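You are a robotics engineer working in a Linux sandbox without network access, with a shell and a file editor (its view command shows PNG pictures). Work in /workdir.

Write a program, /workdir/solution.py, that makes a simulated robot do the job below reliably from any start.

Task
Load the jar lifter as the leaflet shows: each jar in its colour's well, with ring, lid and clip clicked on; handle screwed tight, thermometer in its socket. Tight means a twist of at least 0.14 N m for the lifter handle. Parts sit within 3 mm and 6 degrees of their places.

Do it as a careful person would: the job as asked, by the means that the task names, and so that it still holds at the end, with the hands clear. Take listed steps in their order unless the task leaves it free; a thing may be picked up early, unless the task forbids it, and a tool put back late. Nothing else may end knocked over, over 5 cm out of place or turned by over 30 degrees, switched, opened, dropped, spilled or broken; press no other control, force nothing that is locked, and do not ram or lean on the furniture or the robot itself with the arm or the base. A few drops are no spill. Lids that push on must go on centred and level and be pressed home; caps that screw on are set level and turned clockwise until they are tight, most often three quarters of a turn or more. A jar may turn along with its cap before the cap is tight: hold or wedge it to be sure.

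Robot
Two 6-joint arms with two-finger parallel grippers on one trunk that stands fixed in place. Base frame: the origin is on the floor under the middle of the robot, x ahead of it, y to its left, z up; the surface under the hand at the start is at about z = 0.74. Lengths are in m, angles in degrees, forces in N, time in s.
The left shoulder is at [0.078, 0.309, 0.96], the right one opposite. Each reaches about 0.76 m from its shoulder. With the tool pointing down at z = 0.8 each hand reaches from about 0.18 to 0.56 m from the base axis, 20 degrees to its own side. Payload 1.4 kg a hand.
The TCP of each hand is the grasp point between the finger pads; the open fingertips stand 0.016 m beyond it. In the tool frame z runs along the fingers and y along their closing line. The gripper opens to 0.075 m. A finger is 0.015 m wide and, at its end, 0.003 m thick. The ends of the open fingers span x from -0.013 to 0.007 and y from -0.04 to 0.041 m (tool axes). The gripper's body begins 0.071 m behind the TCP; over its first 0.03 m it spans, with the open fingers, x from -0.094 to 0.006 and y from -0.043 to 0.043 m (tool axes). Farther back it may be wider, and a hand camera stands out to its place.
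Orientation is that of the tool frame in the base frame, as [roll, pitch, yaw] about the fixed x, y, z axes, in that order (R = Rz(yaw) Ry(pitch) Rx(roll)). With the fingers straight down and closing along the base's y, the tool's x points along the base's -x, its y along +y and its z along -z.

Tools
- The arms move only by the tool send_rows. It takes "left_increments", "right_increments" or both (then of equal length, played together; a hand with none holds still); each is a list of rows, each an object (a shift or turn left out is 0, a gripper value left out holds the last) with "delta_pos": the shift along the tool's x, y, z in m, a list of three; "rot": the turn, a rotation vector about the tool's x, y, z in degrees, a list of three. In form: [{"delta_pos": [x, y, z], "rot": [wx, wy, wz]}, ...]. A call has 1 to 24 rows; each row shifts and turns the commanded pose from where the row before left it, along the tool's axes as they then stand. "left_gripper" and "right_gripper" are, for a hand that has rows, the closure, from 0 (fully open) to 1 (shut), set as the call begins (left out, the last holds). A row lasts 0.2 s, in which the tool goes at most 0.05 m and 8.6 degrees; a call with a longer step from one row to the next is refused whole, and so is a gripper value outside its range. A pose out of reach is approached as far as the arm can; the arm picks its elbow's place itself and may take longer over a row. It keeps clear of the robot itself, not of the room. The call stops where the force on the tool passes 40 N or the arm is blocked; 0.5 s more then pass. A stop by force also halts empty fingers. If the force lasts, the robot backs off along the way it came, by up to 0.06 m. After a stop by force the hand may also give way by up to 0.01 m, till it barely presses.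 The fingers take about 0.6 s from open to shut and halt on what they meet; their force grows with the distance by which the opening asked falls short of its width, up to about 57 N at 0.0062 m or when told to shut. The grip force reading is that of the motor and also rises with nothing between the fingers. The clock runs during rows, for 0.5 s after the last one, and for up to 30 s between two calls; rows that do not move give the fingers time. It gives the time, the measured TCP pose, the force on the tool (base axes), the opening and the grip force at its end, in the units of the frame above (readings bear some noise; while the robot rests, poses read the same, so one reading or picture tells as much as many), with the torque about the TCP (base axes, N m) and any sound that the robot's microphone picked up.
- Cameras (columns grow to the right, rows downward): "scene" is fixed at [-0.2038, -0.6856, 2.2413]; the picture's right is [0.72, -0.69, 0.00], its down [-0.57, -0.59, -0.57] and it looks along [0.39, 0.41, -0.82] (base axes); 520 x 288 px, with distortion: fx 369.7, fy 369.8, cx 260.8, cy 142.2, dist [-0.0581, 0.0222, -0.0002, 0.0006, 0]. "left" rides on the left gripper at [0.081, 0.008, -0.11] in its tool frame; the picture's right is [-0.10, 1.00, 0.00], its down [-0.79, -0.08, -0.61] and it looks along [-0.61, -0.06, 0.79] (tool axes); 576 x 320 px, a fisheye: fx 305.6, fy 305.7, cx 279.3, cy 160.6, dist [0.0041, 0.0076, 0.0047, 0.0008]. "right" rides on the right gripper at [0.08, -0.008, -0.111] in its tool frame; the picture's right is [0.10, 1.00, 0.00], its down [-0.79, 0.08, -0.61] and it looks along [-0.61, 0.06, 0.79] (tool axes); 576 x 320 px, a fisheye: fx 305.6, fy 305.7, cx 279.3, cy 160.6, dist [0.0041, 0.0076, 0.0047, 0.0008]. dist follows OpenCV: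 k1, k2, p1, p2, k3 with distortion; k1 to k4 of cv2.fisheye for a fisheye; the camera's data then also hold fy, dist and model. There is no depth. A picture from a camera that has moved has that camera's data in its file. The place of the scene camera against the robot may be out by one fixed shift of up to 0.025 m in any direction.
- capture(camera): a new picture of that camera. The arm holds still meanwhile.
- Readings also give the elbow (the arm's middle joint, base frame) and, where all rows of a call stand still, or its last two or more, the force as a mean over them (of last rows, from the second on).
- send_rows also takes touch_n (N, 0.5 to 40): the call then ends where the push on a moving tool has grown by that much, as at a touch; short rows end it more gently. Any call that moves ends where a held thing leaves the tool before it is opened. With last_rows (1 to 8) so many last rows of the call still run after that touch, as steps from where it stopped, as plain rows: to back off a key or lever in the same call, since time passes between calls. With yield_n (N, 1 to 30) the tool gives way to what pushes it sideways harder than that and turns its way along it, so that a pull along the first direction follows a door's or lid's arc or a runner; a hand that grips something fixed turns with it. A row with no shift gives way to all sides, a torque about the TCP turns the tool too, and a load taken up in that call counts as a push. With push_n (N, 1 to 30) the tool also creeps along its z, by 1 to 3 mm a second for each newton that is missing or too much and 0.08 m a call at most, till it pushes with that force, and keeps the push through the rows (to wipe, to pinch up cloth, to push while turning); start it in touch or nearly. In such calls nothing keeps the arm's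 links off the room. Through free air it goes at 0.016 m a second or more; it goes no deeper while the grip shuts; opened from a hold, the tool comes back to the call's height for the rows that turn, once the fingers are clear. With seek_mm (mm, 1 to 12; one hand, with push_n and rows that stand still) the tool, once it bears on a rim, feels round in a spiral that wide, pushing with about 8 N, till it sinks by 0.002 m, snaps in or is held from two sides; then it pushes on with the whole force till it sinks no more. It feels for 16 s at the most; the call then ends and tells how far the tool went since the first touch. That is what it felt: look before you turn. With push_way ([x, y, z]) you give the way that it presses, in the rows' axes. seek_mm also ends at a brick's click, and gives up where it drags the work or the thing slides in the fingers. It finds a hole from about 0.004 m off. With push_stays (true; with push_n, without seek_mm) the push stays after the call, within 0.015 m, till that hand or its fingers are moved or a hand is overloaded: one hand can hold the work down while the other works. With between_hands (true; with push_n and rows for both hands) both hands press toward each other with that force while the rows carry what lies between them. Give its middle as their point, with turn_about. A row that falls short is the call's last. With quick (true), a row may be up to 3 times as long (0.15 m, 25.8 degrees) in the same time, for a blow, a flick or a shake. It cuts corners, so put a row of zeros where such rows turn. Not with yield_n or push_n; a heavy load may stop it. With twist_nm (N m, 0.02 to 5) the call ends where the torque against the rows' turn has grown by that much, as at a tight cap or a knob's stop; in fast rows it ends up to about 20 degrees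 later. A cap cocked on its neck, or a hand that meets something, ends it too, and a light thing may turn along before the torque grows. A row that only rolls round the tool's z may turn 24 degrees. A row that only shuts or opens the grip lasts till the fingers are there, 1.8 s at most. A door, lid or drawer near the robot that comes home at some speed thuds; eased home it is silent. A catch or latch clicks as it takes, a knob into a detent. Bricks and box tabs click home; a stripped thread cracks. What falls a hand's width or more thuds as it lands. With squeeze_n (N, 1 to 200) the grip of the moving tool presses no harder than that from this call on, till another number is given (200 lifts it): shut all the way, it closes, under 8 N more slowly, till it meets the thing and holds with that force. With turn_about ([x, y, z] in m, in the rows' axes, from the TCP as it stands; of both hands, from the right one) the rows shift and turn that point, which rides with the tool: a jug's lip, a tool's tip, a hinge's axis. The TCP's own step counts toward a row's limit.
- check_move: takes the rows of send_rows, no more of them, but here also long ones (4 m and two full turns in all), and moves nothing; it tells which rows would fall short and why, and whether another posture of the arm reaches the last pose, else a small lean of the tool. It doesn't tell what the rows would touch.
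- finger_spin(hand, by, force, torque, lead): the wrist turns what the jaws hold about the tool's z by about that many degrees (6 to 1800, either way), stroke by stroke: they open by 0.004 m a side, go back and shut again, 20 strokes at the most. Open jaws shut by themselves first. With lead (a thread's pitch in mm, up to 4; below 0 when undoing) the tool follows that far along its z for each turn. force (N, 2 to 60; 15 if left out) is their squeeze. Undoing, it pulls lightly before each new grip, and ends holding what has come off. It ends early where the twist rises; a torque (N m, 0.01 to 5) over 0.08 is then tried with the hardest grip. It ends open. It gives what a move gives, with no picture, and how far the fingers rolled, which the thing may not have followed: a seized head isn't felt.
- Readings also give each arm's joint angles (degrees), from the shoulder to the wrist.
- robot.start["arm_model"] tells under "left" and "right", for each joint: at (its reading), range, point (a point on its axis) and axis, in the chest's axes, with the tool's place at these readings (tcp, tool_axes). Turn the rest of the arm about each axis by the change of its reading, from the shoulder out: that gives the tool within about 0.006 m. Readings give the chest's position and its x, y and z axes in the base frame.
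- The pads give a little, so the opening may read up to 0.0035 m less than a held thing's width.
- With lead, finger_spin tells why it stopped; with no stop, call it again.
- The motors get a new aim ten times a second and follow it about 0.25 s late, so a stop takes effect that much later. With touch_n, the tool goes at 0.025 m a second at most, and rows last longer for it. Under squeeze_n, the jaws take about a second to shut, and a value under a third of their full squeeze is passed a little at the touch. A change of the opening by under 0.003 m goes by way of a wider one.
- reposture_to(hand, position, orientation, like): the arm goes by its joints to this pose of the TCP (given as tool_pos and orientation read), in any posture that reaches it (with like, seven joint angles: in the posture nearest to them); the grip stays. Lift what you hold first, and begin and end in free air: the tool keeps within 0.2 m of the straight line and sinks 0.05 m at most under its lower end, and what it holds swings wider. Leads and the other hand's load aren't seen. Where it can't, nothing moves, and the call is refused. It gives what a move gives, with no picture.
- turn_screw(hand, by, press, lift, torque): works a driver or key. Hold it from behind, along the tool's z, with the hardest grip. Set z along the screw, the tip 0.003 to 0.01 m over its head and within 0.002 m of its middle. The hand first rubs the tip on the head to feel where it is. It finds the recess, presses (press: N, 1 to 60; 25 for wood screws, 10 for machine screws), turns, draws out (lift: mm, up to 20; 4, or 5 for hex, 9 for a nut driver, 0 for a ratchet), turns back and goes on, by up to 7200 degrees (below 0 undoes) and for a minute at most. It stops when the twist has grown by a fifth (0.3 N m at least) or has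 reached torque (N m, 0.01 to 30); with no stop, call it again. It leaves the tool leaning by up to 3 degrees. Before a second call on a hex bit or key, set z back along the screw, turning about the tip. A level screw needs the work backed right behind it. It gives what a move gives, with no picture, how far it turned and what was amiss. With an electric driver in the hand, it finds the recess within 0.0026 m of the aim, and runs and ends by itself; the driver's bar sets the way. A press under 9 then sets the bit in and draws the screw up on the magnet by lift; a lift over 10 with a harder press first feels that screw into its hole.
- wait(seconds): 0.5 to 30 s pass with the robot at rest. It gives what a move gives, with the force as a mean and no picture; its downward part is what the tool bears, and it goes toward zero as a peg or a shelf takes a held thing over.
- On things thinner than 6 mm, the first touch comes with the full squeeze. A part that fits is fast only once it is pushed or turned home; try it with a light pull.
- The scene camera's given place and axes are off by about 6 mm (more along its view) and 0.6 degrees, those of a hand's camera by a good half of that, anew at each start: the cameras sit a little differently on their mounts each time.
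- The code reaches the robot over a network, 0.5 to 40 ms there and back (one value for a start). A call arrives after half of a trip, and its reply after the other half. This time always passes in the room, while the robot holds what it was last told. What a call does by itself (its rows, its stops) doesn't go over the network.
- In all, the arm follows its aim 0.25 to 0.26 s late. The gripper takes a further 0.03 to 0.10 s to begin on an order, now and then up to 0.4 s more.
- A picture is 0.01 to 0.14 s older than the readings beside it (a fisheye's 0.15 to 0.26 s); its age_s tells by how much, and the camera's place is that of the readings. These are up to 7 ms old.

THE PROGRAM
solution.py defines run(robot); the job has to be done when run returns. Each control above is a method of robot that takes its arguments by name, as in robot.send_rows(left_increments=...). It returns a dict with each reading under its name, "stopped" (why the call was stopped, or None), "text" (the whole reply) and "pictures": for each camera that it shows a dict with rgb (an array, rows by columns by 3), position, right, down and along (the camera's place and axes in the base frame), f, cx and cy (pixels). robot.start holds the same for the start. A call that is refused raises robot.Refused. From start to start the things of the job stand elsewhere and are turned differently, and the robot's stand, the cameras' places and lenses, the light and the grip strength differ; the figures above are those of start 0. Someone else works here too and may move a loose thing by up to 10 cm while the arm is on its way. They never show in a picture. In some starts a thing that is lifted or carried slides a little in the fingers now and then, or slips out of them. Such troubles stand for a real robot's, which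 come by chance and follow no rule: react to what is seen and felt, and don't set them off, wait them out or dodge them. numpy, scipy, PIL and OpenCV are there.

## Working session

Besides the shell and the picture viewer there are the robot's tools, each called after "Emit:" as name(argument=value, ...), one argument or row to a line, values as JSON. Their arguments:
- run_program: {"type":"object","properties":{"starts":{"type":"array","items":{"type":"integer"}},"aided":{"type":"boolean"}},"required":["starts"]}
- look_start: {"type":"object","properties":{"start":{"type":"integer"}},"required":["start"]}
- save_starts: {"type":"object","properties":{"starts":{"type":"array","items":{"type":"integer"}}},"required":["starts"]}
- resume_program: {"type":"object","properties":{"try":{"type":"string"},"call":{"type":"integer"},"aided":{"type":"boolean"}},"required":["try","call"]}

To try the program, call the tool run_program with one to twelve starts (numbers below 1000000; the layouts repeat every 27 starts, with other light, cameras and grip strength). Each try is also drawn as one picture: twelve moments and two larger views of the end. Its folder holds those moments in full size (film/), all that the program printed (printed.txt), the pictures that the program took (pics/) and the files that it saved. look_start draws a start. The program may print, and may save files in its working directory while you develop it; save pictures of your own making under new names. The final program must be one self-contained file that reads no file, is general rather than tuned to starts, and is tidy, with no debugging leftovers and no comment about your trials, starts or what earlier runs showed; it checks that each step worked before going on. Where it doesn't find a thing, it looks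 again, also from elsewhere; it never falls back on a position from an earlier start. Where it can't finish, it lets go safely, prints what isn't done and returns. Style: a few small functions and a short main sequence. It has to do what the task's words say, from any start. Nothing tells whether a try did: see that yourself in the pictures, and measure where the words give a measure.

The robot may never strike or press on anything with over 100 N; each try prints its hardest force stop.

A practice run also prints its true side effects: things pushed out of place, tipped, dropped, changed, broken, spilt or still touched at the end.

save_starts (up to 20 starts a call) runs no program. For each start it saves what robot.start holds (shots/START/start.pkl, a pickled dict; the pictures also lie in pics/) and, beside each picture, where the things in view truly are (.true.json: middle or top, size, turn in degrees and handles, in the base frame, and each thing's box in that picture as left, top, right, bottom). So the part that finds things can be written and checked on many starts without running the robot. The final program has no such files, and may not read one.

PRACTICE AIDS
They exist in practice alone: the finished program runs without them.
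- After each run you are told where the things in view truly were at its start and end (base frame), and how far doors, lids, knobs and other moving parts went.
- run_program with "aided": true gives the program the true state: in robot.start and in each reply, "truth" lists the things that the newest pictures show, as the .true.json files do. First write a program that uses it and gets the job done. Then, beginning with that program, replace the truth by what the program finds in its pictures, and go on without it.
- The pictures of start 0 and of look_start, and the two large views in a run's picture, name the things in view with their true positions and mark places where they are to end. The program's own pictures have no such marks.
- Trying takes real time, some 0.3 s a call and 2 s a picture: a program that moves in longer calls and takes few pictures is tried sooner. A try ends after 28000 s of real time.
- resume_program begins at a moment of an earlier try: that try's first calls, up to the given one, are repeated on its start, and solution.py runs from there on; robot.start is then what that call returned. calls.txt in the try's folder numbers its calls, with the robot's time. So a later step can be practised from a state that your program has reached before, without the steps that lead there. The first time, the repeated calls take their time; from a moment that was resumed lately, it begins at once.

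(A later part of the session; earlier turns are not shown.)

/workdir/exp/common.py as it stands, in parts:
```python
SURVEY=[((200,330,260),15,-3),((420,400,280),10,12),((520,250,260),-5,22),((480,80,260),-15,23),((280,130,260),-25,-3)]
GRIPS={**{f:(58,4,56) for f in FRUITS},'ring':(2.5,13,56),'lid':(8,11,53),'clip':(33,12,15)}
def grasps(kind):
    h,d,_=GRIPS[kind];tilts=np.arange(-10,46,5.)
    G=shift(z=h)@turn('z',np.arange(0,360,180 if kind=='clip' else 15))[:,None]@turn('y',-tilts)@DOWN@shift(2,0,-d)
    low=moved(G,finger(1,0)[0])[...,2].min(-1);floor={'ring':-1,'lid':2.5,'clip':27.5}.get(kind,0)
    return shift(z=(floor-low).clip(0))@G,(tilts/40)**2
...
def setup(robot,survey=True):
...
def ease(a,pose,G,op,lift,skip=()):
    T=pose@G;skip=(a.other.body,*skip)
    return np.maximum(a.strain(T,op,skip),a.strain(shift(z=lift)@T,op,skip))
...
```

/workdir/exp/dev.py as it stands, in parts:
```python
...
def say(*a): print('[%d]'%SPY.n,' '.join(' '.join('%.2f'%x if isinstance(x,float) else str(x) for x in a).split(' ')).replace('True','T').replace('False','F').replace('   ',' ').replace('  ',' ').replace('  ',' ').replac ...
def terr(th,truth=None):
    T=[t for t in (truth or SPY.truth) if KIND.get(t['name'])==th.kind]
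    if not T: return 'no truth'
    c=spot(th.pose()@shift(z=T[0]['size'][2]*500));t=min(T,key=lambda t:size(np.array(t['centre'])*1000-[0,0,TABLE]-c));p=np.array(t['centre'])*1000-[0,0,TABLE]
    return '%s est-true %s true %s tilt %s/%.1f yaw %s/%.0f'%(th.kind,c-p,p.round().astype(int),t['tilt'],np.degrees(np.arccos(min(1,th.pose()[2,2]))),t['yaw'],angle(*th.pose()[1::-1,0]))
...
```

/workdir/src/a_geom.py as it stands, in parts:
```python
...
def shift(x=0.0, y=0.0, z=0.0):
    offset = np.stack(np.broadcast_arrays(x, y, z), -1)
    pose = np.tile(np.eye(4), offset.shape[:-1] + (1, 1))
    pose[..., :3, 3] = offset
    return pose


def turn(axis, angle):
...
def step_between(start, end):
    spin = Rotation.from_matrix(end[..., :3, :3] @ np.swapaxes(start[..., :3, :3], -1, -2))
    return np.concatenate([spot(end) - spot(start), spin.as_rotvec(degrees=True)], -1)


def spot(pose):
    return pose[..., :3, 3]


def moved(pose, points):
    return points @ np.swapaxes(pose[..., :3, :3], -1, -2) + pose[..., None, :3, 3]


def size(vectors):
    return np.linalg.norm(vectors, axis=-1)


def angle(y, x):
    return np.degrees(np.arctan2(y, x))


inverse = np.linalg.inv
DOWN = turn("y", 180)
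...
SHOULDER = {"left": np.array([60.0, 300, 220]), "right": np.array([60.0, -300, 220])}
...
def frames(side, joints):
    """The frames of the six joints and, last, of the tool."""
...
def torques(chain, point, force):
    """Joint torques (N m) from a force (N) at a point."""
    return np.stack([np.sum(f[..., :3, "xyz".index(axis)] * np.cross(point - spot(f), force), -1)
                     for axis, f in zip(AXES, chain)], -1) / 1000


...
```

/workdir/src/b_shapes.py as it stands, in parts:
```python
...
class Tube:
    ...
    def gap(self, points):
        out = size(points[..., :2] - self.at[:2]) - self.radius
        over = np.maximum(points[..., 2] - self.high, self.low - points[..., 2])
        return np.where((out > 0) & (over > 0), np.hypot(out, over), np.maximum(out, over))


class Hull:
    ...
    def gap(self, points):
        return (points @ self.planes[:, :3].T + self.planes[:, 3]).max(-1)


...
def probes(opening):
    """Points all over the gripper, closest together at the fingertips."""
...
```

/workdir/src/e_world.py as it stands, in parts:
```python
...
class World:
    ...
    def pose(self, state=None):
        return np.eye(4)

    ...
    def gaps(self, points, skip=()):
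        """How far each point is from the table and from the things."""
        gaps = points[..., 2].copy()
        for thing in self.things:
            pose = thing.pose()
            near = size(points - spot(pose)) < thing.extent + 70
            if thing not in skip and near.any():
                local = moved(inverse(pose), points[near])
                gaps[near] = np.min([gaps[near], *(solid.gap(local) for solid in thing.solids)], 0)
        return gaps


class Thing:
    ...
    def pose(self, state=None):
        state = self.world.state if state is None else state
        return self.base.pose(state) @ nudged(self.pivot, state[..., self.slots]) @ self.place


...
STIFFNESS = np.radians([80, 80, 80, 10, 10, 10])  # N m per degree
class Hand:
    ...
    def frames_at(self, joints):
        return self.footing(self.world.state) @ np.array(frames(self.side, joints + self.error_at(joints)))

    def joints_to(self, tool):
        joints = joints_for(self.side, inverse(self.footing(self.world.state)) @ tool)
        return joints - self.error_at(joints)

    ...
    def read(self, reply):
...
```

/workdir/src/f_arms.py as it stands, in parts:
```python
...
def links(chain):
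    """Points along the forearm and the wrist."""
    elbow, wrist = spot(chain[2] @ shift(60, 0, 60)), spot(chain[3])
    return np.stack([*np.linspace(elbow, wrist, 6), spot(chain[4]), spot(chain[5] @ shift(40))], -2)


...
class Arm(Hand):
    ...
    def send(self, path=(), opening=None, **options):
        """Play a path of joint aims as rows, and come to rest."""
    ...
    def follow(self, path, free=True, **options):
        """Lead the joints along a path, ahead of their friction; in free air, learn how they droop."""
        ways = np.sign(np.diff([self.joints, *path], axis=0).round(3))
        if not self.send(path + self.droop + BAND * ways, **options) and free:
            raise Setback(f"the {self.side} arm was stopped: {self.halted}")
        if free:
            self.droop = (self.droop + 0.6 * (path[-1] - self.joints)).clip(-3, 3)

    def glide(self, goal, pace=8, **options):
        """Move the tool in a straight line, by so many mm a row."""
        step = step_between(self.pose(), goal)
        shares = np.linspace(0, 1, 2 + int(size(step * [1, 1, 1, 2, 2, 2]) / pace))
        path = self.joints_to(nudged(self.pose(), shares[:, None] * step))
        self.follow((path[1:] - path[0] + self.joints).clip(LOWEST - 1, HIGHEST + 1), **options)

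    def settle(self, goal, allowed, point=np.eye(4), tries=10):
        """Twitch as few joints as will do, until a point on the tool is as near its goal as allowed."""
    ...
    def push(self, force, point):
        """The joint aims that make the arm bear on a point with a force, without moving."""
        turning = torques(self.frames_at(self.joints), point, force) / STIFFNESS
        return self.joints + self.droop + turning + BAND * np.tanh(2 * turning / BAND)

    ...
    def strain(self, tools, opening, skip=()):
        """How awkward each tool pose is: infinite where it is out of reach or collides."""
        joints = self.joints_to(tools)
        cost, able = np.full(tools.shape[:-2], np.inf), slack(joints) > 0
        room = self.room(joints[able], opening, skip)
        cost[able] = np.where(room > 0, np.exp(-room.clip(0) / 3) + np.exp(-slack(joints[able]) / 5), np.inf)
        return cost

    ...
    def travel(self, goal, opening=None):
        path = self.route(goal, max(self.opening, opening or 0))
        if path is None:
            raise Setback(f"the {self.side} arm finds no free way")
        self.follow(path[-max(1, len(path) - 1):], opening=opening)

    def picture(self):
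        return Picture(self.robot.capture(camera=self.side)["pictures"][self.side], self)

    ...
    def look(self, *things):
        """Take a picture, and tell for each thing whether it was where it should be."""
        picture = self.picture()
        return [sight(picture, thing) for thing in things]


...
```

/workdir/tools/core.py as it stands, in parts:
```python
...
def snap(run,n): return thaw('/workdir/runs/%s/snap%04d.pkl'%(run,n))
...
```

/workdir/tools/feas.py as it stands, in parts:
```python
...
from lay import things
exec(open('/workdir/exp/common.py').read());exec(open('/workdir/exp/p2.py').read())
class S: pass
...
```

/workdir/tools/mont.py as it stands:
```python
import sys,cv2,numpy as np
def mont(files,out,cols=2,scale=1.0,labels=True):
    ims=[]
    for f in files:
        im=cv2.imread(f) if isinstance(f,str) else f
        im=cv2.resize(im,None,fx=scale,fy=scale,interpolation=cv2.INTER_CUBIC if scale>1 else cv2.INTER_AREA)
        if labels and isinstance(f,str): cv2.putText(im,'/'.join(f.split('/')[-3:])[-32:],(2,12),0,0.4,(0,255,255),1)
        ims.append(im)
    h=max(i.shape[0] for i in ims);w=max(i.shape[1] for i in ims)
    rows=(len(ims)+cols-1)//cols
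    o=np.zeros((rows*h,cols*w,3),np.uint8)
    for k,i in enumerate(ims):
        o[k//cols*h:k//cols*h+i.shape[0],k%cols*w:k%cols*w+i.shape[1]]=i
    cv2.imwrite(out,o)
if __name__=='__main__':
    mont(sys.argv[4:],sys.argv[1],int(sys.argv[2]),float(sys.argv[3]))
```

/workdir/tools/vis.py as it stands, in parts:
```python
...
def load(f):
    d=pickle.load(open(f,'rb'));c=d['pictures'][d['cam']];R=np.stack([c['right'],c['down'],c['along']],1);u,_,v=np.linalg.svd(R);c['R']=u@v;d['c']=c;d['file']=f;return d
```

View /workdir/view/a.png

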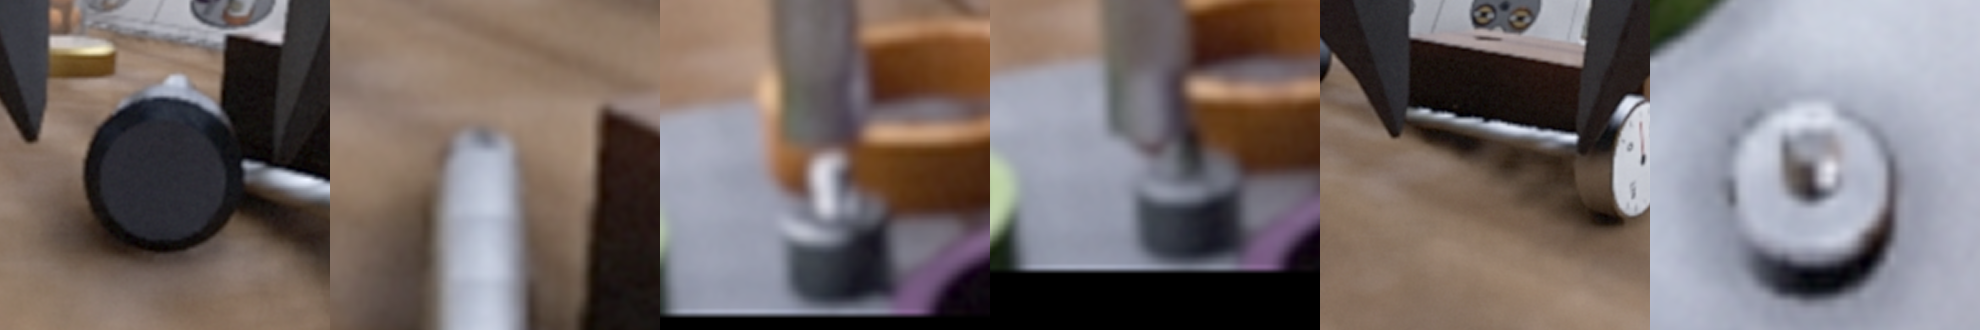

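```bash
cd /workdir
python3 - <<'E'
import sys;sys.path.insert(0,'tools')
from core import *
from scipy.spatial.distance import cdist
for run,n in [('015_start0',76),('015_start0',66),('015_start13',89),('015_start13',64),('015_start9',71),('015_start9',82)]:
    w,a,p,T=snap(run,n);P=[moved(b.pose(),probes(round(b.opening))) for b in w.arms];K=[links(b.frames_at(b.joints)) for b in w.arms]
    D=cdist(*P);i,j=np.unravel_index(D.argmin(),D.shape)
    print(run,n,'grip-grip %.0f'%D.min(),probes(round(w.arms[0].opening))[i],probes(round(w.arms[1].opening))[j],'link-grip %.0f %.0f link-link %.0f'%(cdist(K[0],P[1]).min(),cdist(K[1],P[0]).min(),cdist(*K).min()),[spot(b.pose())-spot(frames(b.side,b.joints)[6]) for b in w.arms])
import collections
R=pickle.load(open('view/fits.pkl','rb'));print(R[0].keys())
np.set_printoptions(precision=2)
S=collections.defaultdict(list)
for r in R:
    if r['edge']>.45:
        for k,v in r['tints'].items(): S[r['kind'],k].append(np.c_[v,v-r['table']])
print('table',np.percentile([r['table'] for r in R],[2,50,98],axis=0).T.ravel())
for k,v in S.items(): print(k,*np.percentile(np.vstack(v),[7,50,93],axis=0).T)
E
```

```text
015_start0 76 grip-grip 31 [-35.9 -45.7 -10.9] [-61.0 -53.0 -69.0] link-grip 166 97 link-link 208 [array([-2.3,  0.9, -5.6]), array([ 1.5, -3.0, -6.0])]
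015_start0 66 grip-grip 39 [-81.1 -59.6 -52.1] [-25.0 -53.0 -69.0] link-grip 150 145 link-link 207 [array([-1.1,  4.8, -2.8]), array([ 3.0, -4.1, -5.3])]
015_start13 89 grip-grip 32 [-46.1 -48.8 -20.2] [-61.0 -53.0 -69.0] link-grip 161 100 link-link 191 [array([-0.7,  4.7, -3.9]), array([  8.3, -13.5,  -7.0])]
015_start13 64 grip-grip 20 [-81.1 -59.6 -52.1] [-45.0 -53.0 -69.0] link-grip 127 118 link-link 155 [array([ 2.5,  8.2, -4.0]), array([  8.0, -13.7,  -6.9])]
015_start9 71 grip-grip 26 [-94.0  -8.9 -62.0] [-24.9   4.5   0.2] link-grip 121 163 link-link 223 [array([ 0.8,  3.7, -6.1]), array([  9.5,  -7.7, -18.6])]
015_start9 82 grip-grip 23 [-81.8 -62.5 -57.4] [-25.0  53.0 -86.0] link-grip 122 115 link-link 204 [array([  4.7,   3.0, -11.1]), array([  8.2,  -6.6, -18.3])]
dict_keys(['kind', 'rel', 'data', 'free', 'edge', 'colour', 'seen', 'z', 'run', 'cam', 'opening', 'tints', 'table'])
table [-0.02  0.22  0.29  0.05  0.21  0.27  4.36  4.66  4.97]
('lifter', 'green') [-0.31 -0.15 -0.07] [0.15 0.32 0.79] [3.35 5.04 5.34] [-0.52 -0.36 -0.20] [-0.03  0.13  0.60] [-1.31  0.40  0.58]
('lifter', 'orange') [0.14 0.25 0.60] [0.13 0.29 0.71] [3.50 5.08 5.35] [-0.06  0.03  0.39] [-0.07  0.11  0.52] [-1.17  0.40  0.62]
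('lifter', 'purple') [0.09 0.26 0.62] [-0.65 -0.34 -0.18] [2.94 4.57 4.97] [-0.11  0.07  0.41] [-0.85 -0.53 -0.35] [-1.66 -0.09  0.22]
('lifter', 'steel') [-0.10 -0.03  0.10] [-0.16 -0.09 -0.00] [3.77 4.87 5.34] [-0.29 -0.25 -0.05] [-0.36 -0.29 -0.16] [-0.87  0.18  0.66]
('plum', 'plum') [-0.04  0.06  0.36] [-0.50 -0.13  0.08] [3.91 4.64 5.13] [-0.23 -0.13  0.23] [-0.68 -0.32 -0.11] [-0.81  0.05  0.49]
('ring', 'red') [0.67 0.88 1.23] [0.12 0.17 0.27] [3.49 4.60 4.85] [0.47 0.64 0.99] [-0.08 -0.04  0.08] [-1.25 -0.12  0.02]
('thermometer', 'steel') [-0.05  0.02  0.24] [-0.08 -0.03  0.24] [3.71 4.89 5.47] [-0.26 -0.20  0.02] [-0.30 -0.23  0.03] [-0.80  0.29  0.92]
('clip', 'steel') [-0.05  0.11  0.32] [-0.07  0.06  0.35] [3.54 4.42 5.37] [-0.25 -0.02  0.23] [-0.28 -0.11  0.16] [-1.01 -0.20  0.78]
('clip', 'black') [-0.12 -0.03  0.11] [-0.17 -0.10  0.03] [2.79 3.86 4.73] [-0.31 -0.20  0.01] [-0.37 -0.28 -0.12] [-1.76 -0.77  0.03]
('lid', 'gold') [0.03 0.11 0.56] [0.19 0.42 0.79] [3.54 5.18 5.47] [-0.23 -0.13  0.32] [-0.04  0.20  0.56] [-1.16  0.41  0.75]
('handle', 'steel') [-0.05  0.05  0.27] [-0.08 -0.00  0.27] [3.54 4.74 5.40] [-0.26 -0.13  0.13] [-0.29 -0.20  0.09] [-1.12  0.10  0.83]
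('handle', 'black') [-0.09  0.05  0.28] [-0.15 -0.04  0.21] [2.58 3.57 4.52] [-0.28 -0.16  0.06] [-0.35 -0.24 -0.01] [-2.01 -1.05 -0.11]
('apricot', 'apricot') [-0.02  0.14  0.41] [-0.05  0.05  0.41] [4.28 4.79 5.22] [-0.17  0.03  0.24] [-0.23 -0.08  0.20] [-0.33  0.14  0.49]
('gooseberry', 'gooseberry') [-0.22 -0.14  0.09] [-0.02  0.10  0.38] [4.30 4.81 5.20] [-0.41 -0.19 -0.03] [-0.22 -0.04  0.24] [-0.31  0.12  0.48]
('board', 'brown') [0.17 0.28 0.54] [0.08 0.17 0.37] [3.47 4.64 5.01] [-0.02  0.03  0.35] [-0.12 -0.03  0.15] [-1.33 -0.08  0.15]
('block', 'brown') [0.20 0.36 0.60] [0.11 0.22 0.50] [2.98 3.67 4.96] [-0.03  0.13  0.34] [-0.11  0.00  0.27] [-1.64 -0.90  0.22]
```

```bash
cd /workdir && python3 - <<'E'
s=open('exp/common.py').read()
s=s.replace("SURVEY=[((200,330,260),15,-3),((420,400,280),10,12),((520,250,260),-5,22),((480,80,260),-15,23),((280,130,260),-25,-3)]","SURVEY=[((220,380,250),15,-3),((400,440,240),20,3),((470,250,220),-5,10),((400,70,220),-15,8),((250,140,250),-20,-3)]")
open('exp/common.py','w').write(s)
s=open('src/e_world.py').read()
s=s.replace('''                gaps[near] = np.min([gaps[near], *(solid.gap(local) for solid in thing.solids)], 0)''','''                berth = 30 * (thing.kind == "hand")
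                gaps[near] = np.min([gaps[near], *(solid.gap(local) - berth for solid in thing.solids)], 0)''')
open('src/e_world.py','w').write(s)
E
cat > exp/p3.py <<'E'
def main(robot):
    w,A,L=setup(robot);a=A[1];G,cost=grasps('lid')
    for part in [t for t in w.things if t.kind=='lid' and spot(t.pose())[1]<-100]:
        P=part.pose();c=(ease(a,P,G,65,40)+cost).min();say('lid',spot(P),size((spot(P)-SHOULDER['right'])[:2]),c)
        if np.isfinite(c): continue
        hd=angle(*(spot(P)-SHOULDER['right'])[1::-1]);C=np.array([(y,t,r) for y in(-30,-15,0,15,30) for t in range(30,66,4) for r in range(-100,101,25)],float)
        R=turn('z',hd+C[:,0])@turn('y',-C[:,1])@DOWN@turn('z',C[:,2]);tips=moved(R,probes(0)[:8]);low=tips[np.arange(len(R)),tips[...,2].argmin(1)]
        for back in (0,6,12,18):
            T=shift(*(spot(P)+[0,0,15]-low-back*turn('z',hd)[:3,0]).T)@R;c0=ease(a,np.eye(4),T,0,12,(part,));ok=np.isfinite(c0)
            if ok.any(): break
        say('press poses',back,ok.sum(),C[c0.argmin()],c0.min())
        if not ok.any(): continue
        opts=[]
        for d in (35,60,90,120):
            for az in range(100,261,16):
                m=d*turn('z',hd+az)[:3,0]
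                if w.gaps(moved(P,part.skin[part.skin[:,2]>8])+np.linspace(0,1,8)[:,None,None]*m,(part,)).min()<4: continue
                c1=(ease(a,shift(*m)@P,G,65,40)+cost).min()
                c2=c0[ok]+a.strain(shift(*m)@T[ok],0,(part,))+a.strain(shift(*m/2)@T[ok],0,(part,))
                opts.append((min(c1,size((spot(P)+m-SHOULDER['right'])[:2])/20)+c2.min()+d/100,c1,m,T[ok][c2.argmin()],C[ok][c2.argmin()]))
        c,c1,m,T,cc=min(opts,key=lambda o:o[0]);say('drag',c,c1,m,cc)
        if not np.isfinite(c): continue
        g=inverse(P)@T;a.travel(T@shift(z=-45),0);say(a.look(part),terr(part));a.glide(shift(z=10)@part.pose()@g,4);say(a.look(part),terr(part));T=part.pose()@g
        a.settle(shift(z=5)@T,[3,3,2,5,5,5],tries=3)
        a.glide(shift(z=-2)@T,2,free=False);tip=spot(part.pose())+[0,0,15];a.send([a.push([0,0,-5],tip)]);say('pressed',step_between(T,a.pose()),a.reply.get('right_mean force'))
        q=a.joints_to(shift(*(np.linspace(0,1,16)[:,None]*m).T)@a.pose());q+=a.joints-q[0]
        lead=torques(a.frames_at(q),tip+np.linspace(0,1,16)[:,None]*m,np.array([0,0,-6])+3*m/size(m))/STIFFNESS
        for k in(1,6,11):
            a.follow((q+lead)[k:k+5],free=False);a.picture();say('dragging',step_between(T,a.pose()),a.reply.get('right_mean force'),terr(part))
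        a.send([a.joints+a.droop]);a.glide(shift(z=30)@a.pose());a.picture();say(terr(part));break
E
./mk exp/p3.py; for s in 13 17 3; do python3 tools/mock.py $s; cut -c1-150 /tmp/mock/log.txt | head -7; done
```

```text
mock ok 63 110.5
[46] lid [576.0 -387.0 -0.5] 523.28 0.65
[46] lid [747.0 -317.0 -0.5] 687.21 inf
[46] press poses 0 153 [-15.0 58.0 50.0] 0.01
[46] drag 2.12 1.73 [-35.0 0.9 0.0] [-15.0 54.0 50.0]
[49] [F] lid est-true [0.0 0.0 0.0] true [747 -317 7] tilt 0/0.0 yaw -73.0/-73
[51] [F] lid est-true [0.0 0.0 0.0] true [747 -317 7] tilt 0/0.0 yaw -73.0/-73
[54] pressed [-34.8 -1.1 -55.2 -0.3 9.6 0.4] [0, 0, 0]
mock ok 64 116.79999999999998
[47] lid [804.0 -314.0 -0.5] 744.13 inf
[47] press poses 0 15 [-15.0 62.0 75.0] 0.03
[47] drag 2.70 1.74 [-90.0 1.7 0.0] [15.0 62.0 -75.0]
[50] [F] lid est-true [0.0 0.0 0.0] true [804 -314 7] tilt 0/0.0 yaw 81.0/81
[52] [F] lid est-true [0.0 0.0 0.0] true [804 -314 7] tilt 0/0.0 yaw 81.0/81
[55] pressed [-34.2 0.4 -69.0 1.0 11.0 -0.7] [0, 0, 0]
[57] dragging [-129.7 0.6 -149.0 2.5 26.9 -2.0] [0, 0, 0] lid est-true [0.0 0.0 0.0] true [804 -314 7] tilt 0/0.0 yaw 81.0/81
mock ok 47 97.79999999999998
[47] lid [628.0 -396.0 -0.5] 576.06 1.11
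[47] lid [448.0 -482.0 -0.5] 428.57 0.63
[47] cpu 7.87
```

Emit:
run_program(
  starts=[27,39,40,41,42,44,45,48,31,43,49,53],
  aided=true,
)

```text
start 27: the program ran to its end; ended at 130 s after 65 calls; force stops 0; side effects: none; picture: runs/016_start27/film.png
truly, at the start (base frame, m): jar lifter middle [0.397, 0.023, 0.761], turned 108.0 degrees; bottled plum jar middle [0.435, 0.221, 0.781], turned -18.0 degrees; rubber ring middle [0.435, -0.169, 0.762], turned -90.0 degrees; bottling lid middle [0.523, -0.2, 0.747], turned 44.0 degrees; bottled apricot jar middle [0.297, 0.327, 0.781], turned 28.0 degrees; rubber ring middle [0.435, -0.255, 0.762], turned -90.0 degrees; bottling lid middle [0.741, -0.249, 0.747], turned 124.0 degrees; bottled gooseberry jar middle [0.674, 0.255, 0.781], turned -72.0 degrees; rubber ring middle [0.435, -0.341, 0.762], turned -90.0 degrees; bottling lid middle [0.52, -0.384, 0.747], turned 87.0 degrees; bottling thermometer middle [0.33, -0.232, 0.752], turned -145.0 degrees; spring clip middle [0.572, 0.081, 0.759], turned 16.0 degrees; spring clip middle [0.484, 0.316, 0.759], turned 126.0 degrees; spring clip middle [0.585, 0.207, 0.759], turned -108.0 degrees; lifter handle middle [0.606, -0.083, 0.752], turned -94.0 degrees; ring board middle [0.435, -0.255, 0.752], turned -90.0 degrees
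truly, at the end (base frame, m): jar lifter middle [0.397, 0.023, 0.761], turned 108.0 degrees; bottled plum jar middle [0.435, 0.221, 0.781], turned -18.0 degrees; rubber ring middle [0.435, -0.169, 0.762], turned -90.0 degrees; bottling lid middle [0.523, -0.2, 0.747], turned 44.0 degrees; bottled apricot jar middle [0.297, 0.327, 0.781], turned 28.0 degrees; rubber ring middle [0.435, -0.255, 0.762], turned -90.0 degrees; bottling lid middle [0.741, -0.249, 0.747], turned 124.0 degrees; bottled gooseberry jar middle [0.674, 0.255, 0.781], turned -72.0 degrees; rubber ring middle [0.435, -0.341, 0.762], turned -90.0 degrees; bottling lid middle [0.52, -0.384, 0.747], turned 87.0 degrees; bottling thermometer middle [0.33, -0.232, 0.752], turned -145.0 degrees; spring clip middle [0.572, 0.081, 0.759], turned 16.0 degrees; spring clip middle [0.484, 0.316, 0.759], turned 126.0 degrees; spring clip middle [0.585, 0.207, 0.759], turned -108.0 degrees; lifter handle middle [0.606, -0.083, 0.752], turned -94.0 degrees; drilled block middle [0.625, -0.2, 0.759], turned -90.0 degrees

start 39: the program ran to its end; ended at 98 s after 46 calls; force stops 0; side effects: none; picture: runs/016_start39/film.png
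truly, at the start (base frame, m): jar lifter middle [0.447, -0.091, 0.761], turned -94.0 degrees; bottled plum jar middle [0.42, 0.188, 0.781], turned 82.0 degrees; rubber ring middle [0.471, -0.267, 0.762], turned -98.0 degrees; bottling lid middle [0.286, -0.506, 0.747], turned 78.0 degrees; bottled apricot jar middle [0.601, -0.082, 0.781], turned -179.0 degrees; rubber ring middle [0.459, -0.352, 0.762], turned -98.0 degrees; bottling lid middle [0.717, -0.331, 0.747], turned -137.0 degrees; bottled gooseberry jar middle [0.59, 0.356, 0.781], turned 143.0 degrees; rubber ring middle [0.447, -0.437, 0.762], turned -98.0 degrees; bottling lid middle [0.576, -0.556, 0.747], turned -77.0 degrees; bottling thermometer middle [0.505, -0.569, 0.759], turned -83.0 degrees; spring clip middle [0.595, 0.083, 0.759], turned 143.0 degrees; spring clip middle [0.427, 0.088, 0.759], turned 40.0 degrees; spring clip middle [0.496, 0.28, 0.759], turned 177.0 degrees; lifter handle middle [0.586, -0.481, 0.752], turned -143.0 degrees; ring board middle [0.459, -0.352, 0.752], turned -98.0 degrees
truly, at the end (base frame, m): jar lifter middle [0.447, -0.091, 0.761], turned -94.0 degrees; bottled plum jar middle [0.42, 0.188, 0.781], turned 82.0 degrees; rubber ring middle [0.471, -0.267, 0.762], turned -98.0 degrees; bottling lid middle [0.286, -0.506, 0.747], turned 78.0 degrees; bottled apricot jar middle [0.601, -0.082, 0.781], turned -179.0 degrees; rubber ring middle [0.459, -0.352, 0.762], turned -98.0 degrees; bottling lid middle [0.717, -0.331, 0.747], turned -137.0 degrees; bottled gooseberry jar middle [0.59, 0.356, 0.781], turned 143.0 degrees; rubber ring middle [0.447, -0.437, 0.762], turned -98.0 degrees; bottling lid middle [0.576, -0.556, 0.747], turned -77.0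 degrees; bottling thermometer middle [0.505, -0.569, 0.759], turned -83.0 degrees; spring clip middle [0.595, 0.083, 0.759], turned 143.0 degrees; spring clip middle [0.427, 0.088, 0.759], turned 40.0 degrees; spring clip middle [0.496, 0.28, 0.759], turned 177.0 degrees; lifter handle middle [0.586, -0.481, 0.752], turned -143.0 degrees; ring board middle [0.459, -0.352, 0.752], turned -98.0 degrees

start 40: the program ran to its end; ended at 135 s after 65 calls; force stops 0; side effects: jar lid0 is still touched; picture: runs/016_start40/film.png
truly, at the start (base frame, m): jar lifter middle [0.456, -0.039, 0.761], turned -92.0 degrees; bottled plum jar middle [0.61, 0.195, 0.781], turned 177.0 degrees; rubber ring middle [0.344, -0.225, 0.762], turned -92.0 degrees; bottling lid middle [0.747, -0.317, 0.747], turned -73.0 degrees; bottled apricot jar middle [0.662, 0.097, 0.781], turned -154.0 degrees; rubber ring middle [0.34, -0.311, 0.762], turned -92.0 degrees; bottling lid middle [0.608, -0.028, 0.747], turned -16.0 degrees; bottled gooseberry jar middle [0.294, 0.194, 0.781], turned 169.0 degrees; rubber ring middle [0.337, -0.397, 0.762], turned -92.0 degrees; bottling lid middle [0.576, -0.387, 0.747], turned 162.0 degrees; bottling thermometer middle [0.55, -0.26, 0.752], turned -61.0 degrees; spring clip middle [0.439, 0.156, 0.759], turned -143.0 degrees; spring clip middle [0.521, 0.205, 0.759], turned -109.0 degrees; spring clip middle [0.464, 0.362, 0.759], turned 166.0 degrees; lifter handle middle [0.562, -0.18, 0.752], turned -42.0 degrees; ring board middle [0.34, -0.311, 0.752], turned -92.0 degrees
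truly, at the end (base frame, m): jar lifter middle [0.456, -0.039, 0.761], turned -92.0 degrees; bottled plum jar middle [0.61, 0.195, 0.781], turned 177.0 degrees; rubber ring middle [0.344, -0.225, 0.762], turned -92.0 degrees; bottling lid middle [0.705, -0.314, 0.76], turned -87.0 degrees; bottled apricot jar middle [0.662, 0.097, 0.781], turned -154.0 degrees; rubber ring middle [0.34, -0.311, 0.762], turned -92.0 degrees; bottling lid middle [0.608, -0.028, 0.747], turned -16.0 degrees; rubber ring middle [0.337, -0.397, 0.762], turned -92.0 degrees; bottling lid middle [0.576, -0.387, 0.747], turned 162.0 degrees; bottling thermometer middle [0.55, -0.26, 0.752], turned -61.0 degrees; spring clip middle [0.439, 0.156, 0.759], turned -143.0 degrees; spring clip middle [0.521, 0.205, 0.759], turned -109.0 degrees; spring clip middle [0.464, 0.362, 0.759], turned 166.0 degrees; lifter handle middle [0.562, -0.18, 0.752], turned -42.0 degrees; drilled block middle [0.614, -0.244, 0.759], turned -92.0 degrees; jam sugar box middle [0.805, -0.52, 0.81], turned -110.0 degrees

start 41: the program ran to its end; ended at 103 s after 48 calls; force stops 0; side effects: none; picture: runs/016_start41/film.png
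truly, at the start (base frame, m): jar lifter middle [0.446, 0.011, 0.761], turned -92.0 degrees; bottled plum jar middle [0.595, 0.316, 0.781], turned -178.0 degrees; rubber ring middle [0.435, -0.169, 0.762], turned -90.0 degrees; bottling lid middle [0.719, -0.304, 0.747], turned -32.0 degrees; bottled apricot jar middle [0.303, 0.251, 0.781], turned -95.0 degrees; rubber ring middle [0.435, -0.255, 0.762], turned -90.0 degrees; bottling lid middle [0.275, -0.081, 0.747], turned 61.0 degrees; bottled gooseberry jar middle [0.623, 0.211, 0.781], turned -29.0 degrees; rubber ring middle [0.435, -0.341, 0.762], turned -90.0 degrees; bottling lid middle [0.57, -0.362, 0.747], turned -63.0 degrees; bottling thermometer middle [0.537, -0.169, 0.752], turned 0.0 degrees; spring clip middle [0.676, -0.083, 0.759], turned 33.0 degrees; spring clip middle [0.43, 0.189, 0.759], turned 0.0 degrees; spring clip middle [0.494, 0.436, 0.759], turned -180.0 degrees; lifter handle middle [0.669, 0.008, 0.758], turned -116.0 degrees; ring board middle [0.435, -0.255, 0.752], turned -90.0 degrees
truly, at the end (base frame, m): jar lifter middle [0.446, 0.011, 0.761], turned -92.0 degrees; bottled plum jar middle [0.595, 0.316, 0.781], turned -178.0 degrees; rubber ring middle [0.435, -0.169, 0.762], turned -90.0 degrees; bottling lid middle [0.719, -0.304, 0.747], turned -32.0 degrees; bottled apricot jar middle [0.303, 0.251, 0.781], turned -95.0 degrees; rubber ring middle [0.435, -0.255, 0.762], turned -90.0 degrees; bottling lid middle [0.275, -0.081, 0.747], turned 61.0 degrees; bottled gooseberry jar middle [0.623, 0.211, 0.781], turned -29.0 degrees; rubber ring middle [0.435, -0.341, 0.762], turned -90.0 degrees; bottling lid middle [0.57, -0.362, 0.747], turned -63.0 degrees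; bottling thermometer middle [0.537, -0.169, 0.752], turned 0.0 degrees; spring clip middle [0.676, -0.083, 0.759], turned 33.0 degrees; spring clip middle [0.43, 0.189, 0.759], turned 0.0 degrees; spring clip middle [0.494, 0.436, 0.759], turned -180.0 degrees; lifter handle middle [0.669, 0.008, 0.758], turned -116.0 degrees; ring board middle [0.435, -0.255, 0.752], turned -90.0 degrees

start 42: the program ran to its end; ended at 102 s after 47 calls; force stops 0; side effects: none; picture: runs/016_start42/film.png
truly, at the start (base frame, m): jar lifter middle [0.46, 0.1, 0.761], turned -90.0 degrees; bottled plum jar middle [0.501, 0.289, 0.781], turned 142.0 degrees; rubber ring middle [0.435, -0.069, 0.762], turned -90.0 degrees; bottling lid middle [0.286, -0.128, 0.747], turned -71.0 degrees; bottled apricot jar middle [0.508, 0.553, 0.781], turned -100.0 degrees; rubber ring middle [0.435, -0.155, 0.762], turned -90.0 degrees; bottling lid middle [0.602, -0.238, 0.747], turned -92.0 degrees; bottled gooseberry jar middle [0.421, 0.421, 0.781], turned 89.0 degrees; rubber ring middle [0.435, -0.241, 0.762], turned -90.0 degrees; bottling lid middle [0.727, -0.124, 0.747], turned 67.0 degrees; bottling thermometer middle [0.651, 0.007, 0.752], turned -138.0 degrees; spring clip middle [0.605, 0.191, 0.759], turned 105.0 degrees; spring clip middle [0.302, 0.262, 0.759], turned 110.0 degrees; spring clip middle [0.556, 0.377, 0.759], turned 80.0 degrees; lifter handle middle [0.551, -0.041, 0.752], turned 119.0 degrees; ring board middle [0.435, -0.155, 0.752], turned -90.0 degrees
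truly, at the end (base frame, m): jar lifter middle [0.46, 0.1, 0.761], turned -90.0 degrees; bottled plum jar middle [0.501, 0.289, 0.781], turned 142.0 degrees; rubber ring middle [0.435, -0.069, 0.762], turned -90.0 degrees; bottling lid middle [0.286, -0.128, 0.747], turned -71.0 degrees; bottled apricot jar middle [0.508, 0.553, 0.781], turned -100.0 degrees; rubber ring middle [0.435, -0.155, 0.762], turned -90.0 degrees; bottling lid middle [0.602, -0.238, 0.747], turned -92.0 degrees; bottled gooseberry jar middle [0.421, 0.421, 0.781], turned 89.0 degrees; rubber ring middle [0.435, -0.241, 0.762], turned -90.0 degrees; bottling lid middle [0.727, -0.124, 0.747], turned 67.0 degrees; bottling thermometer middle [0.651, 0.007, 0.752], turned -138.0 degrees; spring clip middle [0.605, 0.191, 0.759], turned 105.0 degrees; spring clip middle [0.302, 0.262, 0.759], turned 110.0 degrees; spring clip middle [0.556, 0.377, 0.759], turned 80.0 degrees; lifter handle middle [0.551, -0.041, 0.752], turned 119.0 degrees

start 44: the program ran to its end; ended at 131 s after 65 calls; force stops 1, the hardest at 40 N; side effects: none; picture: runs/016_start44/film.png
truly, at the start (base frame, m): jar lifter middle [0.46, -0.1, 0.761], turned -90.0 degrees; bottled plum jar middle [0.263, -0.036, 0.781], turned -88.0 degrees; rubber ring middle [0.419, -0.317, 0.762], turned -90.0 degrees; bottling lid middle [0.516, -0.253, 0.747], turned -97.0 degrees; bottled apricot jar middle [0.452, 0.306, 0.781], turned 42.0 degrees; rubber ring middle [0.419, -0.403, 0.762], turned -90.0 degrees; bottling lid middle [0.515, -0.392, 0.747], turned 73.0 degrees; bottled gooseberry jar middle [0.369, 0.173, 0.781], turned -118.0 degrees; rubber ring middle [0.42, -0.489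, 0.762], turned -90.0 degrees; bottling lid middle [0.804, -0.314, 0.747], turned 81.0 degrees; bottling thermometer middle [0.664, -0.218, 0.752], turned -114.0 degrees; spring clip middle [0.525, 0.197, 0.759], turned 19.0 degrees; spring clip middle [0.622, 0.027, 0.759], turned -91.0 degrees; spring clip middle [0.53, 0.071, 0.759], turned -25.0 degrees; lifter handle middle [0.628, -0.157, 0.752], turned 109.0 degrees; ring board middle [0.419, -0.403, 0.752], turned -90.0 degrees
truly, at the end (base frame, m): jar lifter middle [0.46, -0.1, 0.761], turned -90.0 degrees; bottled plum jar middle [0.263, -0.036, 0.781], turned -88.0 degrees; rubber ring middle [0.419, -0.317, 0.762], turned -90.0 degrees; bottling lid middle [0.516, -0.253, 0.747], turned -97.0 degrees; bottled apricot jar middle [0.452, 0.306, 0.781], turned 42.0 degrees; rubber ring middle [0.419, -0.403, 0.762], turned -90.0 degrees; bottling lid middle [0.515, -0.392, 0.747], turned 73.0 degrees; bottled gooseberry jar middle [0.369, 0.173, 0.781], turned -118.0 degrees; rubber ring middle [0.42, -0.489, 0.762], turned -90.0 degrees; bottling lid middle [0.803, -0.315, 0.747], turned 81.0 degrees; bottling thermometer middle [0.664, -0.218, 0.752], turned -114.0 degrees; spring clip middle [0.525, 0.197, 0.759], turned 19.0 degrees; spring clip middle [0.622, 0.027, 0.759], turned -91.0 degrees; spring clip middle [0.53, 0.071, 0.759], turned -25.0 degrees; lifter handle middle [0.628, -0.157, 0.752], turned 109.0 degrees; drilled block middle [0.604, -0.312, 0.759], turned -85.0 degrees

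start 45: the program ran to its end; ended at 103 s after 48 calls; force stops 0; side effects: none; picture: runs/016_start45/film.png
truly, at the start (base frame, m): jar lifter middle [0.455, 0.116, 0.761], turned -90.0 degrees; bottled plum jar middle [0.616, 0.191, 0.781], turned -26.0 degrees; rubber ring middle [0.425, -0.041, 0.762], turned -94.0 degrees; bottling lid middle [0.529, -0.164, 0.747], turned 117.0 degrees; bottled apricot jar middle [0.314, 0.383, 0.781], turned 30.0 degrees; rubber ring middle [0.42, -0.127, 0.762], turned -94.0 degrees; bottling lid middle [0.521, -0.294, 0.747], turned 77.0 degrees; bottled gooseberry jar middle [0.484, 0.275, 0.781], turned -90.0 degrees; rubber ring middle [0.415, -0.212, 0.762], turned -94.0 degrees; bottling lid middle [0.734, -0.248, 0.747], turned 94.0 degrees; bottling thermometer middle [0.401, -0.375, 0.752], turned 30.0 degrees; spring clip middle [0.442, 0.36, 0.759], turned 153.0 degrees; spring clip middle [0.618, 0.296, 0.759], turned -56.0 degrees; spring clip middle [0.557, 0.389, 0.759], turned 99.0 degrees; lifter handle middle [0.684, -0.002, 0.752], turned 51.0 degrees; ring board middle [0.42, -0.127, 0.752], turned -94.0 degrees
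truly, at the end (base frame, m): jar lifter middle [0.381, 0.108, 0.761], turned -88.0 degrees; bottled plum jar middle [0.616, 0.191, 0.781], turned -26.0 degrees; rubber ring middle [0.425, -0.041, 0.762], turned -94.0 degrees; bottling lid middle [0.529, -0.164, 0.747], turned 117.0 degrees; bottled apricot jar middle [0.314, 0.383, 0.781], turned 30.0 degrees; rubber ring middle [0.42, -0.127, 0.762], turned -94.0 degrees; bottling lid middle [0.521, -0.294, 0.747], turned 77.0 degrees; bottled gooseberry jar middle [0.484, 0.275, 0.781], turned -90.0 degrees; rubber ring middle [0.415, -0.212, 0.762], turned -94.0 degrees; bottling lid middle [0.734, -0.248, 0.747], turned 94.0 degrees; bottling thermometer middle [0.401, -0.375, 0.752], turned 30.0 degrees; spring clip middle [0.442, 0.36, 0.759], turned 153.0 degrees; spring clip middle [0.618, 0.296, 0.759], turned -56.0 degrees; spring clip middle [0.557, 0.389, 0.759], turned 99.0 degrees; lifter handle middle [0.684, -0.002, 0.752], turned 51.0 degrees

start 48: the program ran to its end; ended at 139 s after 67 calls; force stops 0; side effects: lifter block was pushed out of place; picture: runs/016_start48/film.png
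truly, at the start (base frame, m): jar lifter middle [0.452, 0.002, 0.761], turned -88.0 degrees; bottled plum jar middle [0.24, 0.059, 0.781], turned -40.0 degrees; rubber ring middle [0.404, -0.166, 0.762], turned -90.0 degrees; bottling lid middle [0.777, -0.258, 0.747], turned -12.0 degrees; bottled apricot jar middle [0.216, 0.242, 0.781], turned -13.0 degrees; rubber ring middle [0.404, -0.252, 0.762], turned -90.0 degrees; bottling lid middle [0.648, -0.055, 0.747], turned -130.0 degrees; bottled gooseberry jar middle [0.578, 0.178, 0.781], turned -83.0 degrees; rubber ring middle [0.404, -0.338, 0.762], turned -90.0 degrees; bottling lid middle [0.495, -0.468, 0.747], turned -72.0 degrees; bottling thermometer middle [0.604, -0.33, 0.752], turned 57.0 degrees; spring clip middle [0.612, 0.067, 0.759], turned 128.0 degrees; spring clip middle [0.374, 0.458, 0.759], turned 148.0 degrees; spring clip middle [0.505, 0.315, 0.759], turned -146.0 degrees; lifter handle middle [0.549, -0.164, 0.752], turned 177.0 degrees; ring board middle [0.404, -0.252, 0.752], turned -90.0 degrees
truly, at the end (base frame, m): jar lifter middle [0.452, 0.002, 0.761], turned -88.0 degrees; bottled plum jar middle [0.24, 0.059, 0.781], turned -40.0 degrees; rubber ring middle [0.404, -0.166, 0.762], turned -90.0 degrees; bottling lid middle [0.777, -0.258, 0.747], turned -12.0 degrees; rubber ring middle [0.404, -0.252, 0.762], turned -90.0 degrees; bottling lid middle [0.648, -0.055, 0.747], turned -130.0 degrees; bottled gooseberry jar middle [0.578, 0.178, 0.781], turned -83.0 degrees; rubber ring middle [0.404, -0.338, 0.762], turned -90.0 degrees; bottling lid middle [0.495, -0.468, 0.747], turned -72.0 degrees; bottling thermometer middle [0.605, -0.329, 0.752], turned 57.0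 degrees; spring clip middle [0.612, 0.067, 0.759], turned 128.0 degrees; spring clip middle [0.374, 0.458, 0.759], turned 148.0 degrees; spring clip middle [0.505, 0.315, 0.759], turned -146.0 degrees; lifter handle middle [0.485, -0.161, 0.752], turned -13.0 degrees; drilled block middle [0.525, -0.194, 0.759], turned -110.0 degrees; ring board middle [0.404, -0.252, 0.752], turned -90.0 degrees

start 31: the program ran to its end; ended at 103 s after 47 calls; force stops 0; side effects: none; picture: runs/016_start31/film.png
truly, at the start (base frame, m): jar lifter middle [0.447, 0.141, 0.761], turned -95.0 degrees; bottled plum jar middle [0.633, 0.336, 0.781], turned -70.0 degrees; rubber ring middle [0.515, -0.046, 0.762], turned -87.0 degrees; bottling lid middle [0.608, 0.052, 0.747], turned -32.0 degrees; bottled apricot jar middle [0.505, 0.324, 0.781], turned 27.0 degrees; rubber ring middle [0.52, -0.132, 0.762], turned -87.0 degrees; bottling lid middle [0.295, -0.086, 0.747], turned 13.0 degrees; bottled gooseberry jar middle [0.382, 0.298, 0.781], turned -80.0 degrees; rubber ring middle [0.525, -0.218, 0.762], turned -87.0 degrees; bottling lid middle [0.421, -0.341, 0.747], turned -169.0 degrees; bottling thermometer middle [0.705, -0.18, 0.752], turned 124.0 degrees; spring clip middle [0.433, 0.409, 0.759], turned 29.0 degrees; spring clip middle [0.288, 0.389, 0.759], turned 103.0 degrees; spring clip middle [0.571, 0.503, 0.759], turned -97.0 degrees; lifter handle middle [0.629, 0.2, 0.752], turned -153.0 degrees; ring board middle [0.52, -0.132, 0.752], turned -87.0 degrees
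truly, at the end (base frame, m): jar lifter middle [0.447, 0.141, 0.761], turned -95.0 degrees; bottled plum jar middle [0.633, 0.336, 0.781], turned -70.0 degrees; rubber ring middle [0.515, -0.046, 0.762], turned -87.0 degrees; bottling lid middle [0.608, 0.052, 0.747], turned -32.0 degrees; bottled apricot jar middle [0.505, 0.324, 0.781], turned 27.0 degrees; rubber ring middle [0.52, -0.132, 0.762], turned -87.0 degrees; bottling lid middle [0.295, -0.086, 0.747], turned 13.0 degrees; bottled gooseberry jar middle [0.382, 0.298, 0.781], turned -80.0 degrees; rubber ring middle [0.525, -0.218, 0.762], turned -87.0 degrees; bottling lid middle [0.421, -0.341, 0.747], turned -169.0 degrees; bottling thermometer middle [0.705, -0.18, 0.752], turned 124.0 degrees; spring clip middle [0.433, 0.409, 0.759], turned 29.0 degrees; spring clip middle [0.288, 0.389, 0.759], turned 103.0 degrees; spring clip middle [0.571, 0.503, 0.759], turned -97.0 degrees; lifter handle middle [0.629, 0.2, 0.752], turned -153.0 degrees

start 43: the program ran to its end; ended at 98 s after 46 calls; force stops 0; side effects: none; picture: runs/016_start43/film.png
truly, at the start (base frame, m): jar lifter middle [0.475, 0.126, 0.761], turned -112.0 degrees; bottled plum jar middle [0.699, 0.303, 0.781], turned 13.0 degrees; rubber ring middle [0.492, -0.093, 0.762], turned -81.0 degrees; bottling lid middle [0.362, -0.241, 0.747], turned 30.0 degrees; bottled apricot jar middle [0.555, 0.309, 0.781], turned -177.0 degrees; rubber ring middle [0.505, -0.177, 0.762], turned -81.0 degrees; bottling lid middle [0.275, 0.047, 0.747], turned 156.0 degrees; bottled gooseberry jar middle [0.331, 0.33, 0.781], turned 38.0 degrees; rubber ring middle [0.519, -0.262, 0.762], turned -81.0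 degrees; bottling lid middle [0.603, -0.285, 0.747], turned -174.0 degrees; bottling thermometer middle [0.528, -0.324, 0.765], turned -4.0 degrees; spring clip middle [0.476, 0.295, 0.759], turned 27.0 degrees; spring clip middle [0.43, 0.377, 0.759], turned -139.0 degrees; spring clip middle [0.553, 0.424, 0.759], turned -78.0 degrees; lifter handle middle [0.667, -0.217, 0.752], turned 111.0 degrees; ring board middle [0.505, -0.177, 0.752], turned -81.0 degrees
truly, at the end (base frame, m): jar lifter middle [0.475, 0.126, 0.761], turned -112.0 degrees; bottled plum jar middle [0.699, 0.303, 0.781], turned 13.0 degrees; rubber ring middle [0.492, -0.093, 0.762], turned -81.0 degrees; bottling lid middle [0.362, -0.241, 0.747], turned 30.0 degrees; bottled apricot jar middle [0.555, 0.309, 0.781], turned -177.0 degrees; rubber ring middle [0.505, -0.177, 0.762], turned -81.0 degrees; bottling lid middle [0.275, 0.047, 0.747], turned 156.0 degrees; bottled gooseberry jar middle [0.331, 0.33, 0.781], turned 38.0 degrees; rubber ring middle [0.519, -0.262, 0.762], turned -81.0 degrees; bottling lid middle [0.603, -0.285, 0.747], turned -174.0 degrees; bottling thermometer middle [0.528, -0.324, 0.765], turned -4.0 degrees; spring clip middle [0.476, 0.295, 0.759], turned 27.0 degrees; spring clip middle [0.43, 0.377, 0.759], turned -139.0 degrees; spring clip middle [0.553, 0.424, 0.759], turned -78.0 degrees; lifter handle middle [0.667, -0.217, 0.752], turned 111.0 degrees

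start 49: the program ran to its end; ended at 100 s after 47 calls; force stops 0; side effects: none; picture: runs/016_start49/film.png
truly, at the start (base frame, m): jar lifter middle [0.455, 0.012, 0.761], turned -1.0 degrees; bottled plum jar middle [0.305, 0.336, 0.781], turned -176.0 degrees; rubber ring middle [0.331, -0.19, 0.762], turned -72.0 degrees; bottling lid middle [0.503, -0.202, 0.747], turned -22.0 degrees; bottled apricot jar middle [0.493, 0.32, 0.781], turned 119.0 degrees; rubber ring middle [0.357, -0.272, 0.762], turned -72.0 degrees; bottling lid middle [0.653, -0.029, 0.747], turned -175.0 degrees; bottled gooseberry jar middle [0.655, 0.072, 0.781], turned -8.0 degrees; rubber ring middle [0.384, -0.354, 0.762], turned -72.0 degrees; bottling lid middle [0.559, -0.338, 0.747], turned 29.0 degrees; bottling thermometer middle [0.767, -0.22, 0.752], turned -11.0 degrees; spring clip middle [0.43, 0.455, 0.759], turned -106.0 degrees; spring clip middle [0.646, 0.21, 0.759], turned 127.0 degrees; spring clip middle [0.57, 0.396, 0.759], turned 163.0 degrees; lifter handle middle [0.559, -0.127, 0.752], turned -76.0 degrees; ring board middle [0.357, -0.272, 0.752], turned -72.0 degrees
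truly, at the end (base frame, m): jar lifter middle [0.455, 0.012, 0.761], turned -1.0 degrees; bottled plum jar middle [0.305, 0.336, 0.781], turned -176.0 degrees; rubber ring middle [0.331, -0.19, 0.762], turned -72.0 degrees; bottling lid middle [0.503, -0.202, 0.747], turned -22.0 degrees; bottled apricot jar middle [0.493, 0.32, 0.781], turned 119.0 degrees; rubber ring middle [0.357, -0.272, 0.762], turned -72.0 degrees; bottling lid middle [0.653, -0.029, 0.747], turned -175.0 degrees; bottled gooseberry jar middle [0.655, 0.072, 0.781], turned -8.0 degrees; rubber ring middle [0.384, -0.354, 0.762], turned -72.0 degrees; bottling lid middle [0.559, -0.338, 0.747], turned 29.0 degrees; bottling thermometer middle [0.767, -0.22, 0.752], turned -11.0 degrees; spring clip middle [0.43, 0.455, 0.759], turned -106.0 degrees; spring clip middle [0.646, 0.21, 0.759], turned 127.0 degrees; spring clip middle [0.57, 0.396, 0.759], turned 163.0 degrees; lifter handle middle [0.559, -0.127, 0.752], turned -76.0 degrees; ring board middle [0.357, -0.272, 0.752], turned -72.0 degrees

start 53: the program ran to its end; ended at 102 s after 47 calls; force stops 0; side effects: none; picture: runs/016_start53/film.png
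truly, at the start (base frame, m): jar lifter middle [0.43, 0.116, 0.761], turned -81.0 degrees; bottled plum jar middle [0.622, 0.014, 0.781], turned -174.0 degrees; rubber ring middle [0.435, -0.069, 0.762], turned -90.0 degrees; bottling lid middle [0.616, 0.172, 0.747], turned 48.0 degrees; bottled apricot jar middle [0.533, 0.548, 0.781], turned 42.0 degrees; rubber ring middle [0.435, -0.155, 0.762], turned -90.0 degrees; bottling lid middle [0.29, -0.164, 0.747], turned -153.0 degrees; bottled gooseberry jar middle [0.247, 0.21, 0.781], turned 138.0 degrees; rubber ring middle [0.434, -0.242, 0.762], turned -89.0 degrees; bottling lid middle [0.571, -0.266, 0.747], turned 1.0 degrees; bottling thermometer middle [0.431, -0.221, 0.774], turned 94.0 degrees; spring clip middle [0.389, 0.355, 0.759], turned -43.0 degrees; spring clip middle [0.503, 0.407, 0.759], turned 145.0 degrees; spring clip middle [0.579, 0.288, 0.759], turned -140.0 degrees; lifter handle middle [0.551, -0.146, 0.752], turned -106.0 degrees; ring board middle [0.435, -0.155, 0.752], turned -90.0 degrees
truly, at the end (base frame, m): jar lifter middle [0.43, 0.116, 0.761], turned -81.0 degrees; bottled plum jar middle [0.622, 0.014, 0.781], turned -174.0 degrees; rubber ring middle [0.435, -0.069, 0.762], turned -90.0 degrees; bottling lid middle [0.616, 0.172, 0.747], turned 48.0 degrees; bottled apricot jar middle [0.533, 0.548, 0.781], turned 42.0 degrees; rubber ring middle [0.435, -0.155, 0.762], turned -90.0 degrees; bottling lid middle [0.29, -0.164, 0.747], turned -153.0 degrees; bottled gooseberry jar middle [0.247, 0.21, 0.781], turned 138.0 degrees; rubber ring middle [0.434, -0.242, 0.762], turned -89.0 degrees; bottling lid middle [0.571, -0.266, 0.747], turned 1.0 degrees;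 bottling thermometer middle [0.431, -0.221, 0.774], turned 94.0 degrees; spring clip middle [0.389, 0.355, 0.759], turned -43.0 degrees; spring clip middle [0.503, 0.407, 0.759], turned 145.0 degrees; spring clip middle [0.579, 0.288, 0.759], turned -140.0 degrees; lifter handle middle [0.551, -0.146, 0.752], turned -106.0 degrees
```

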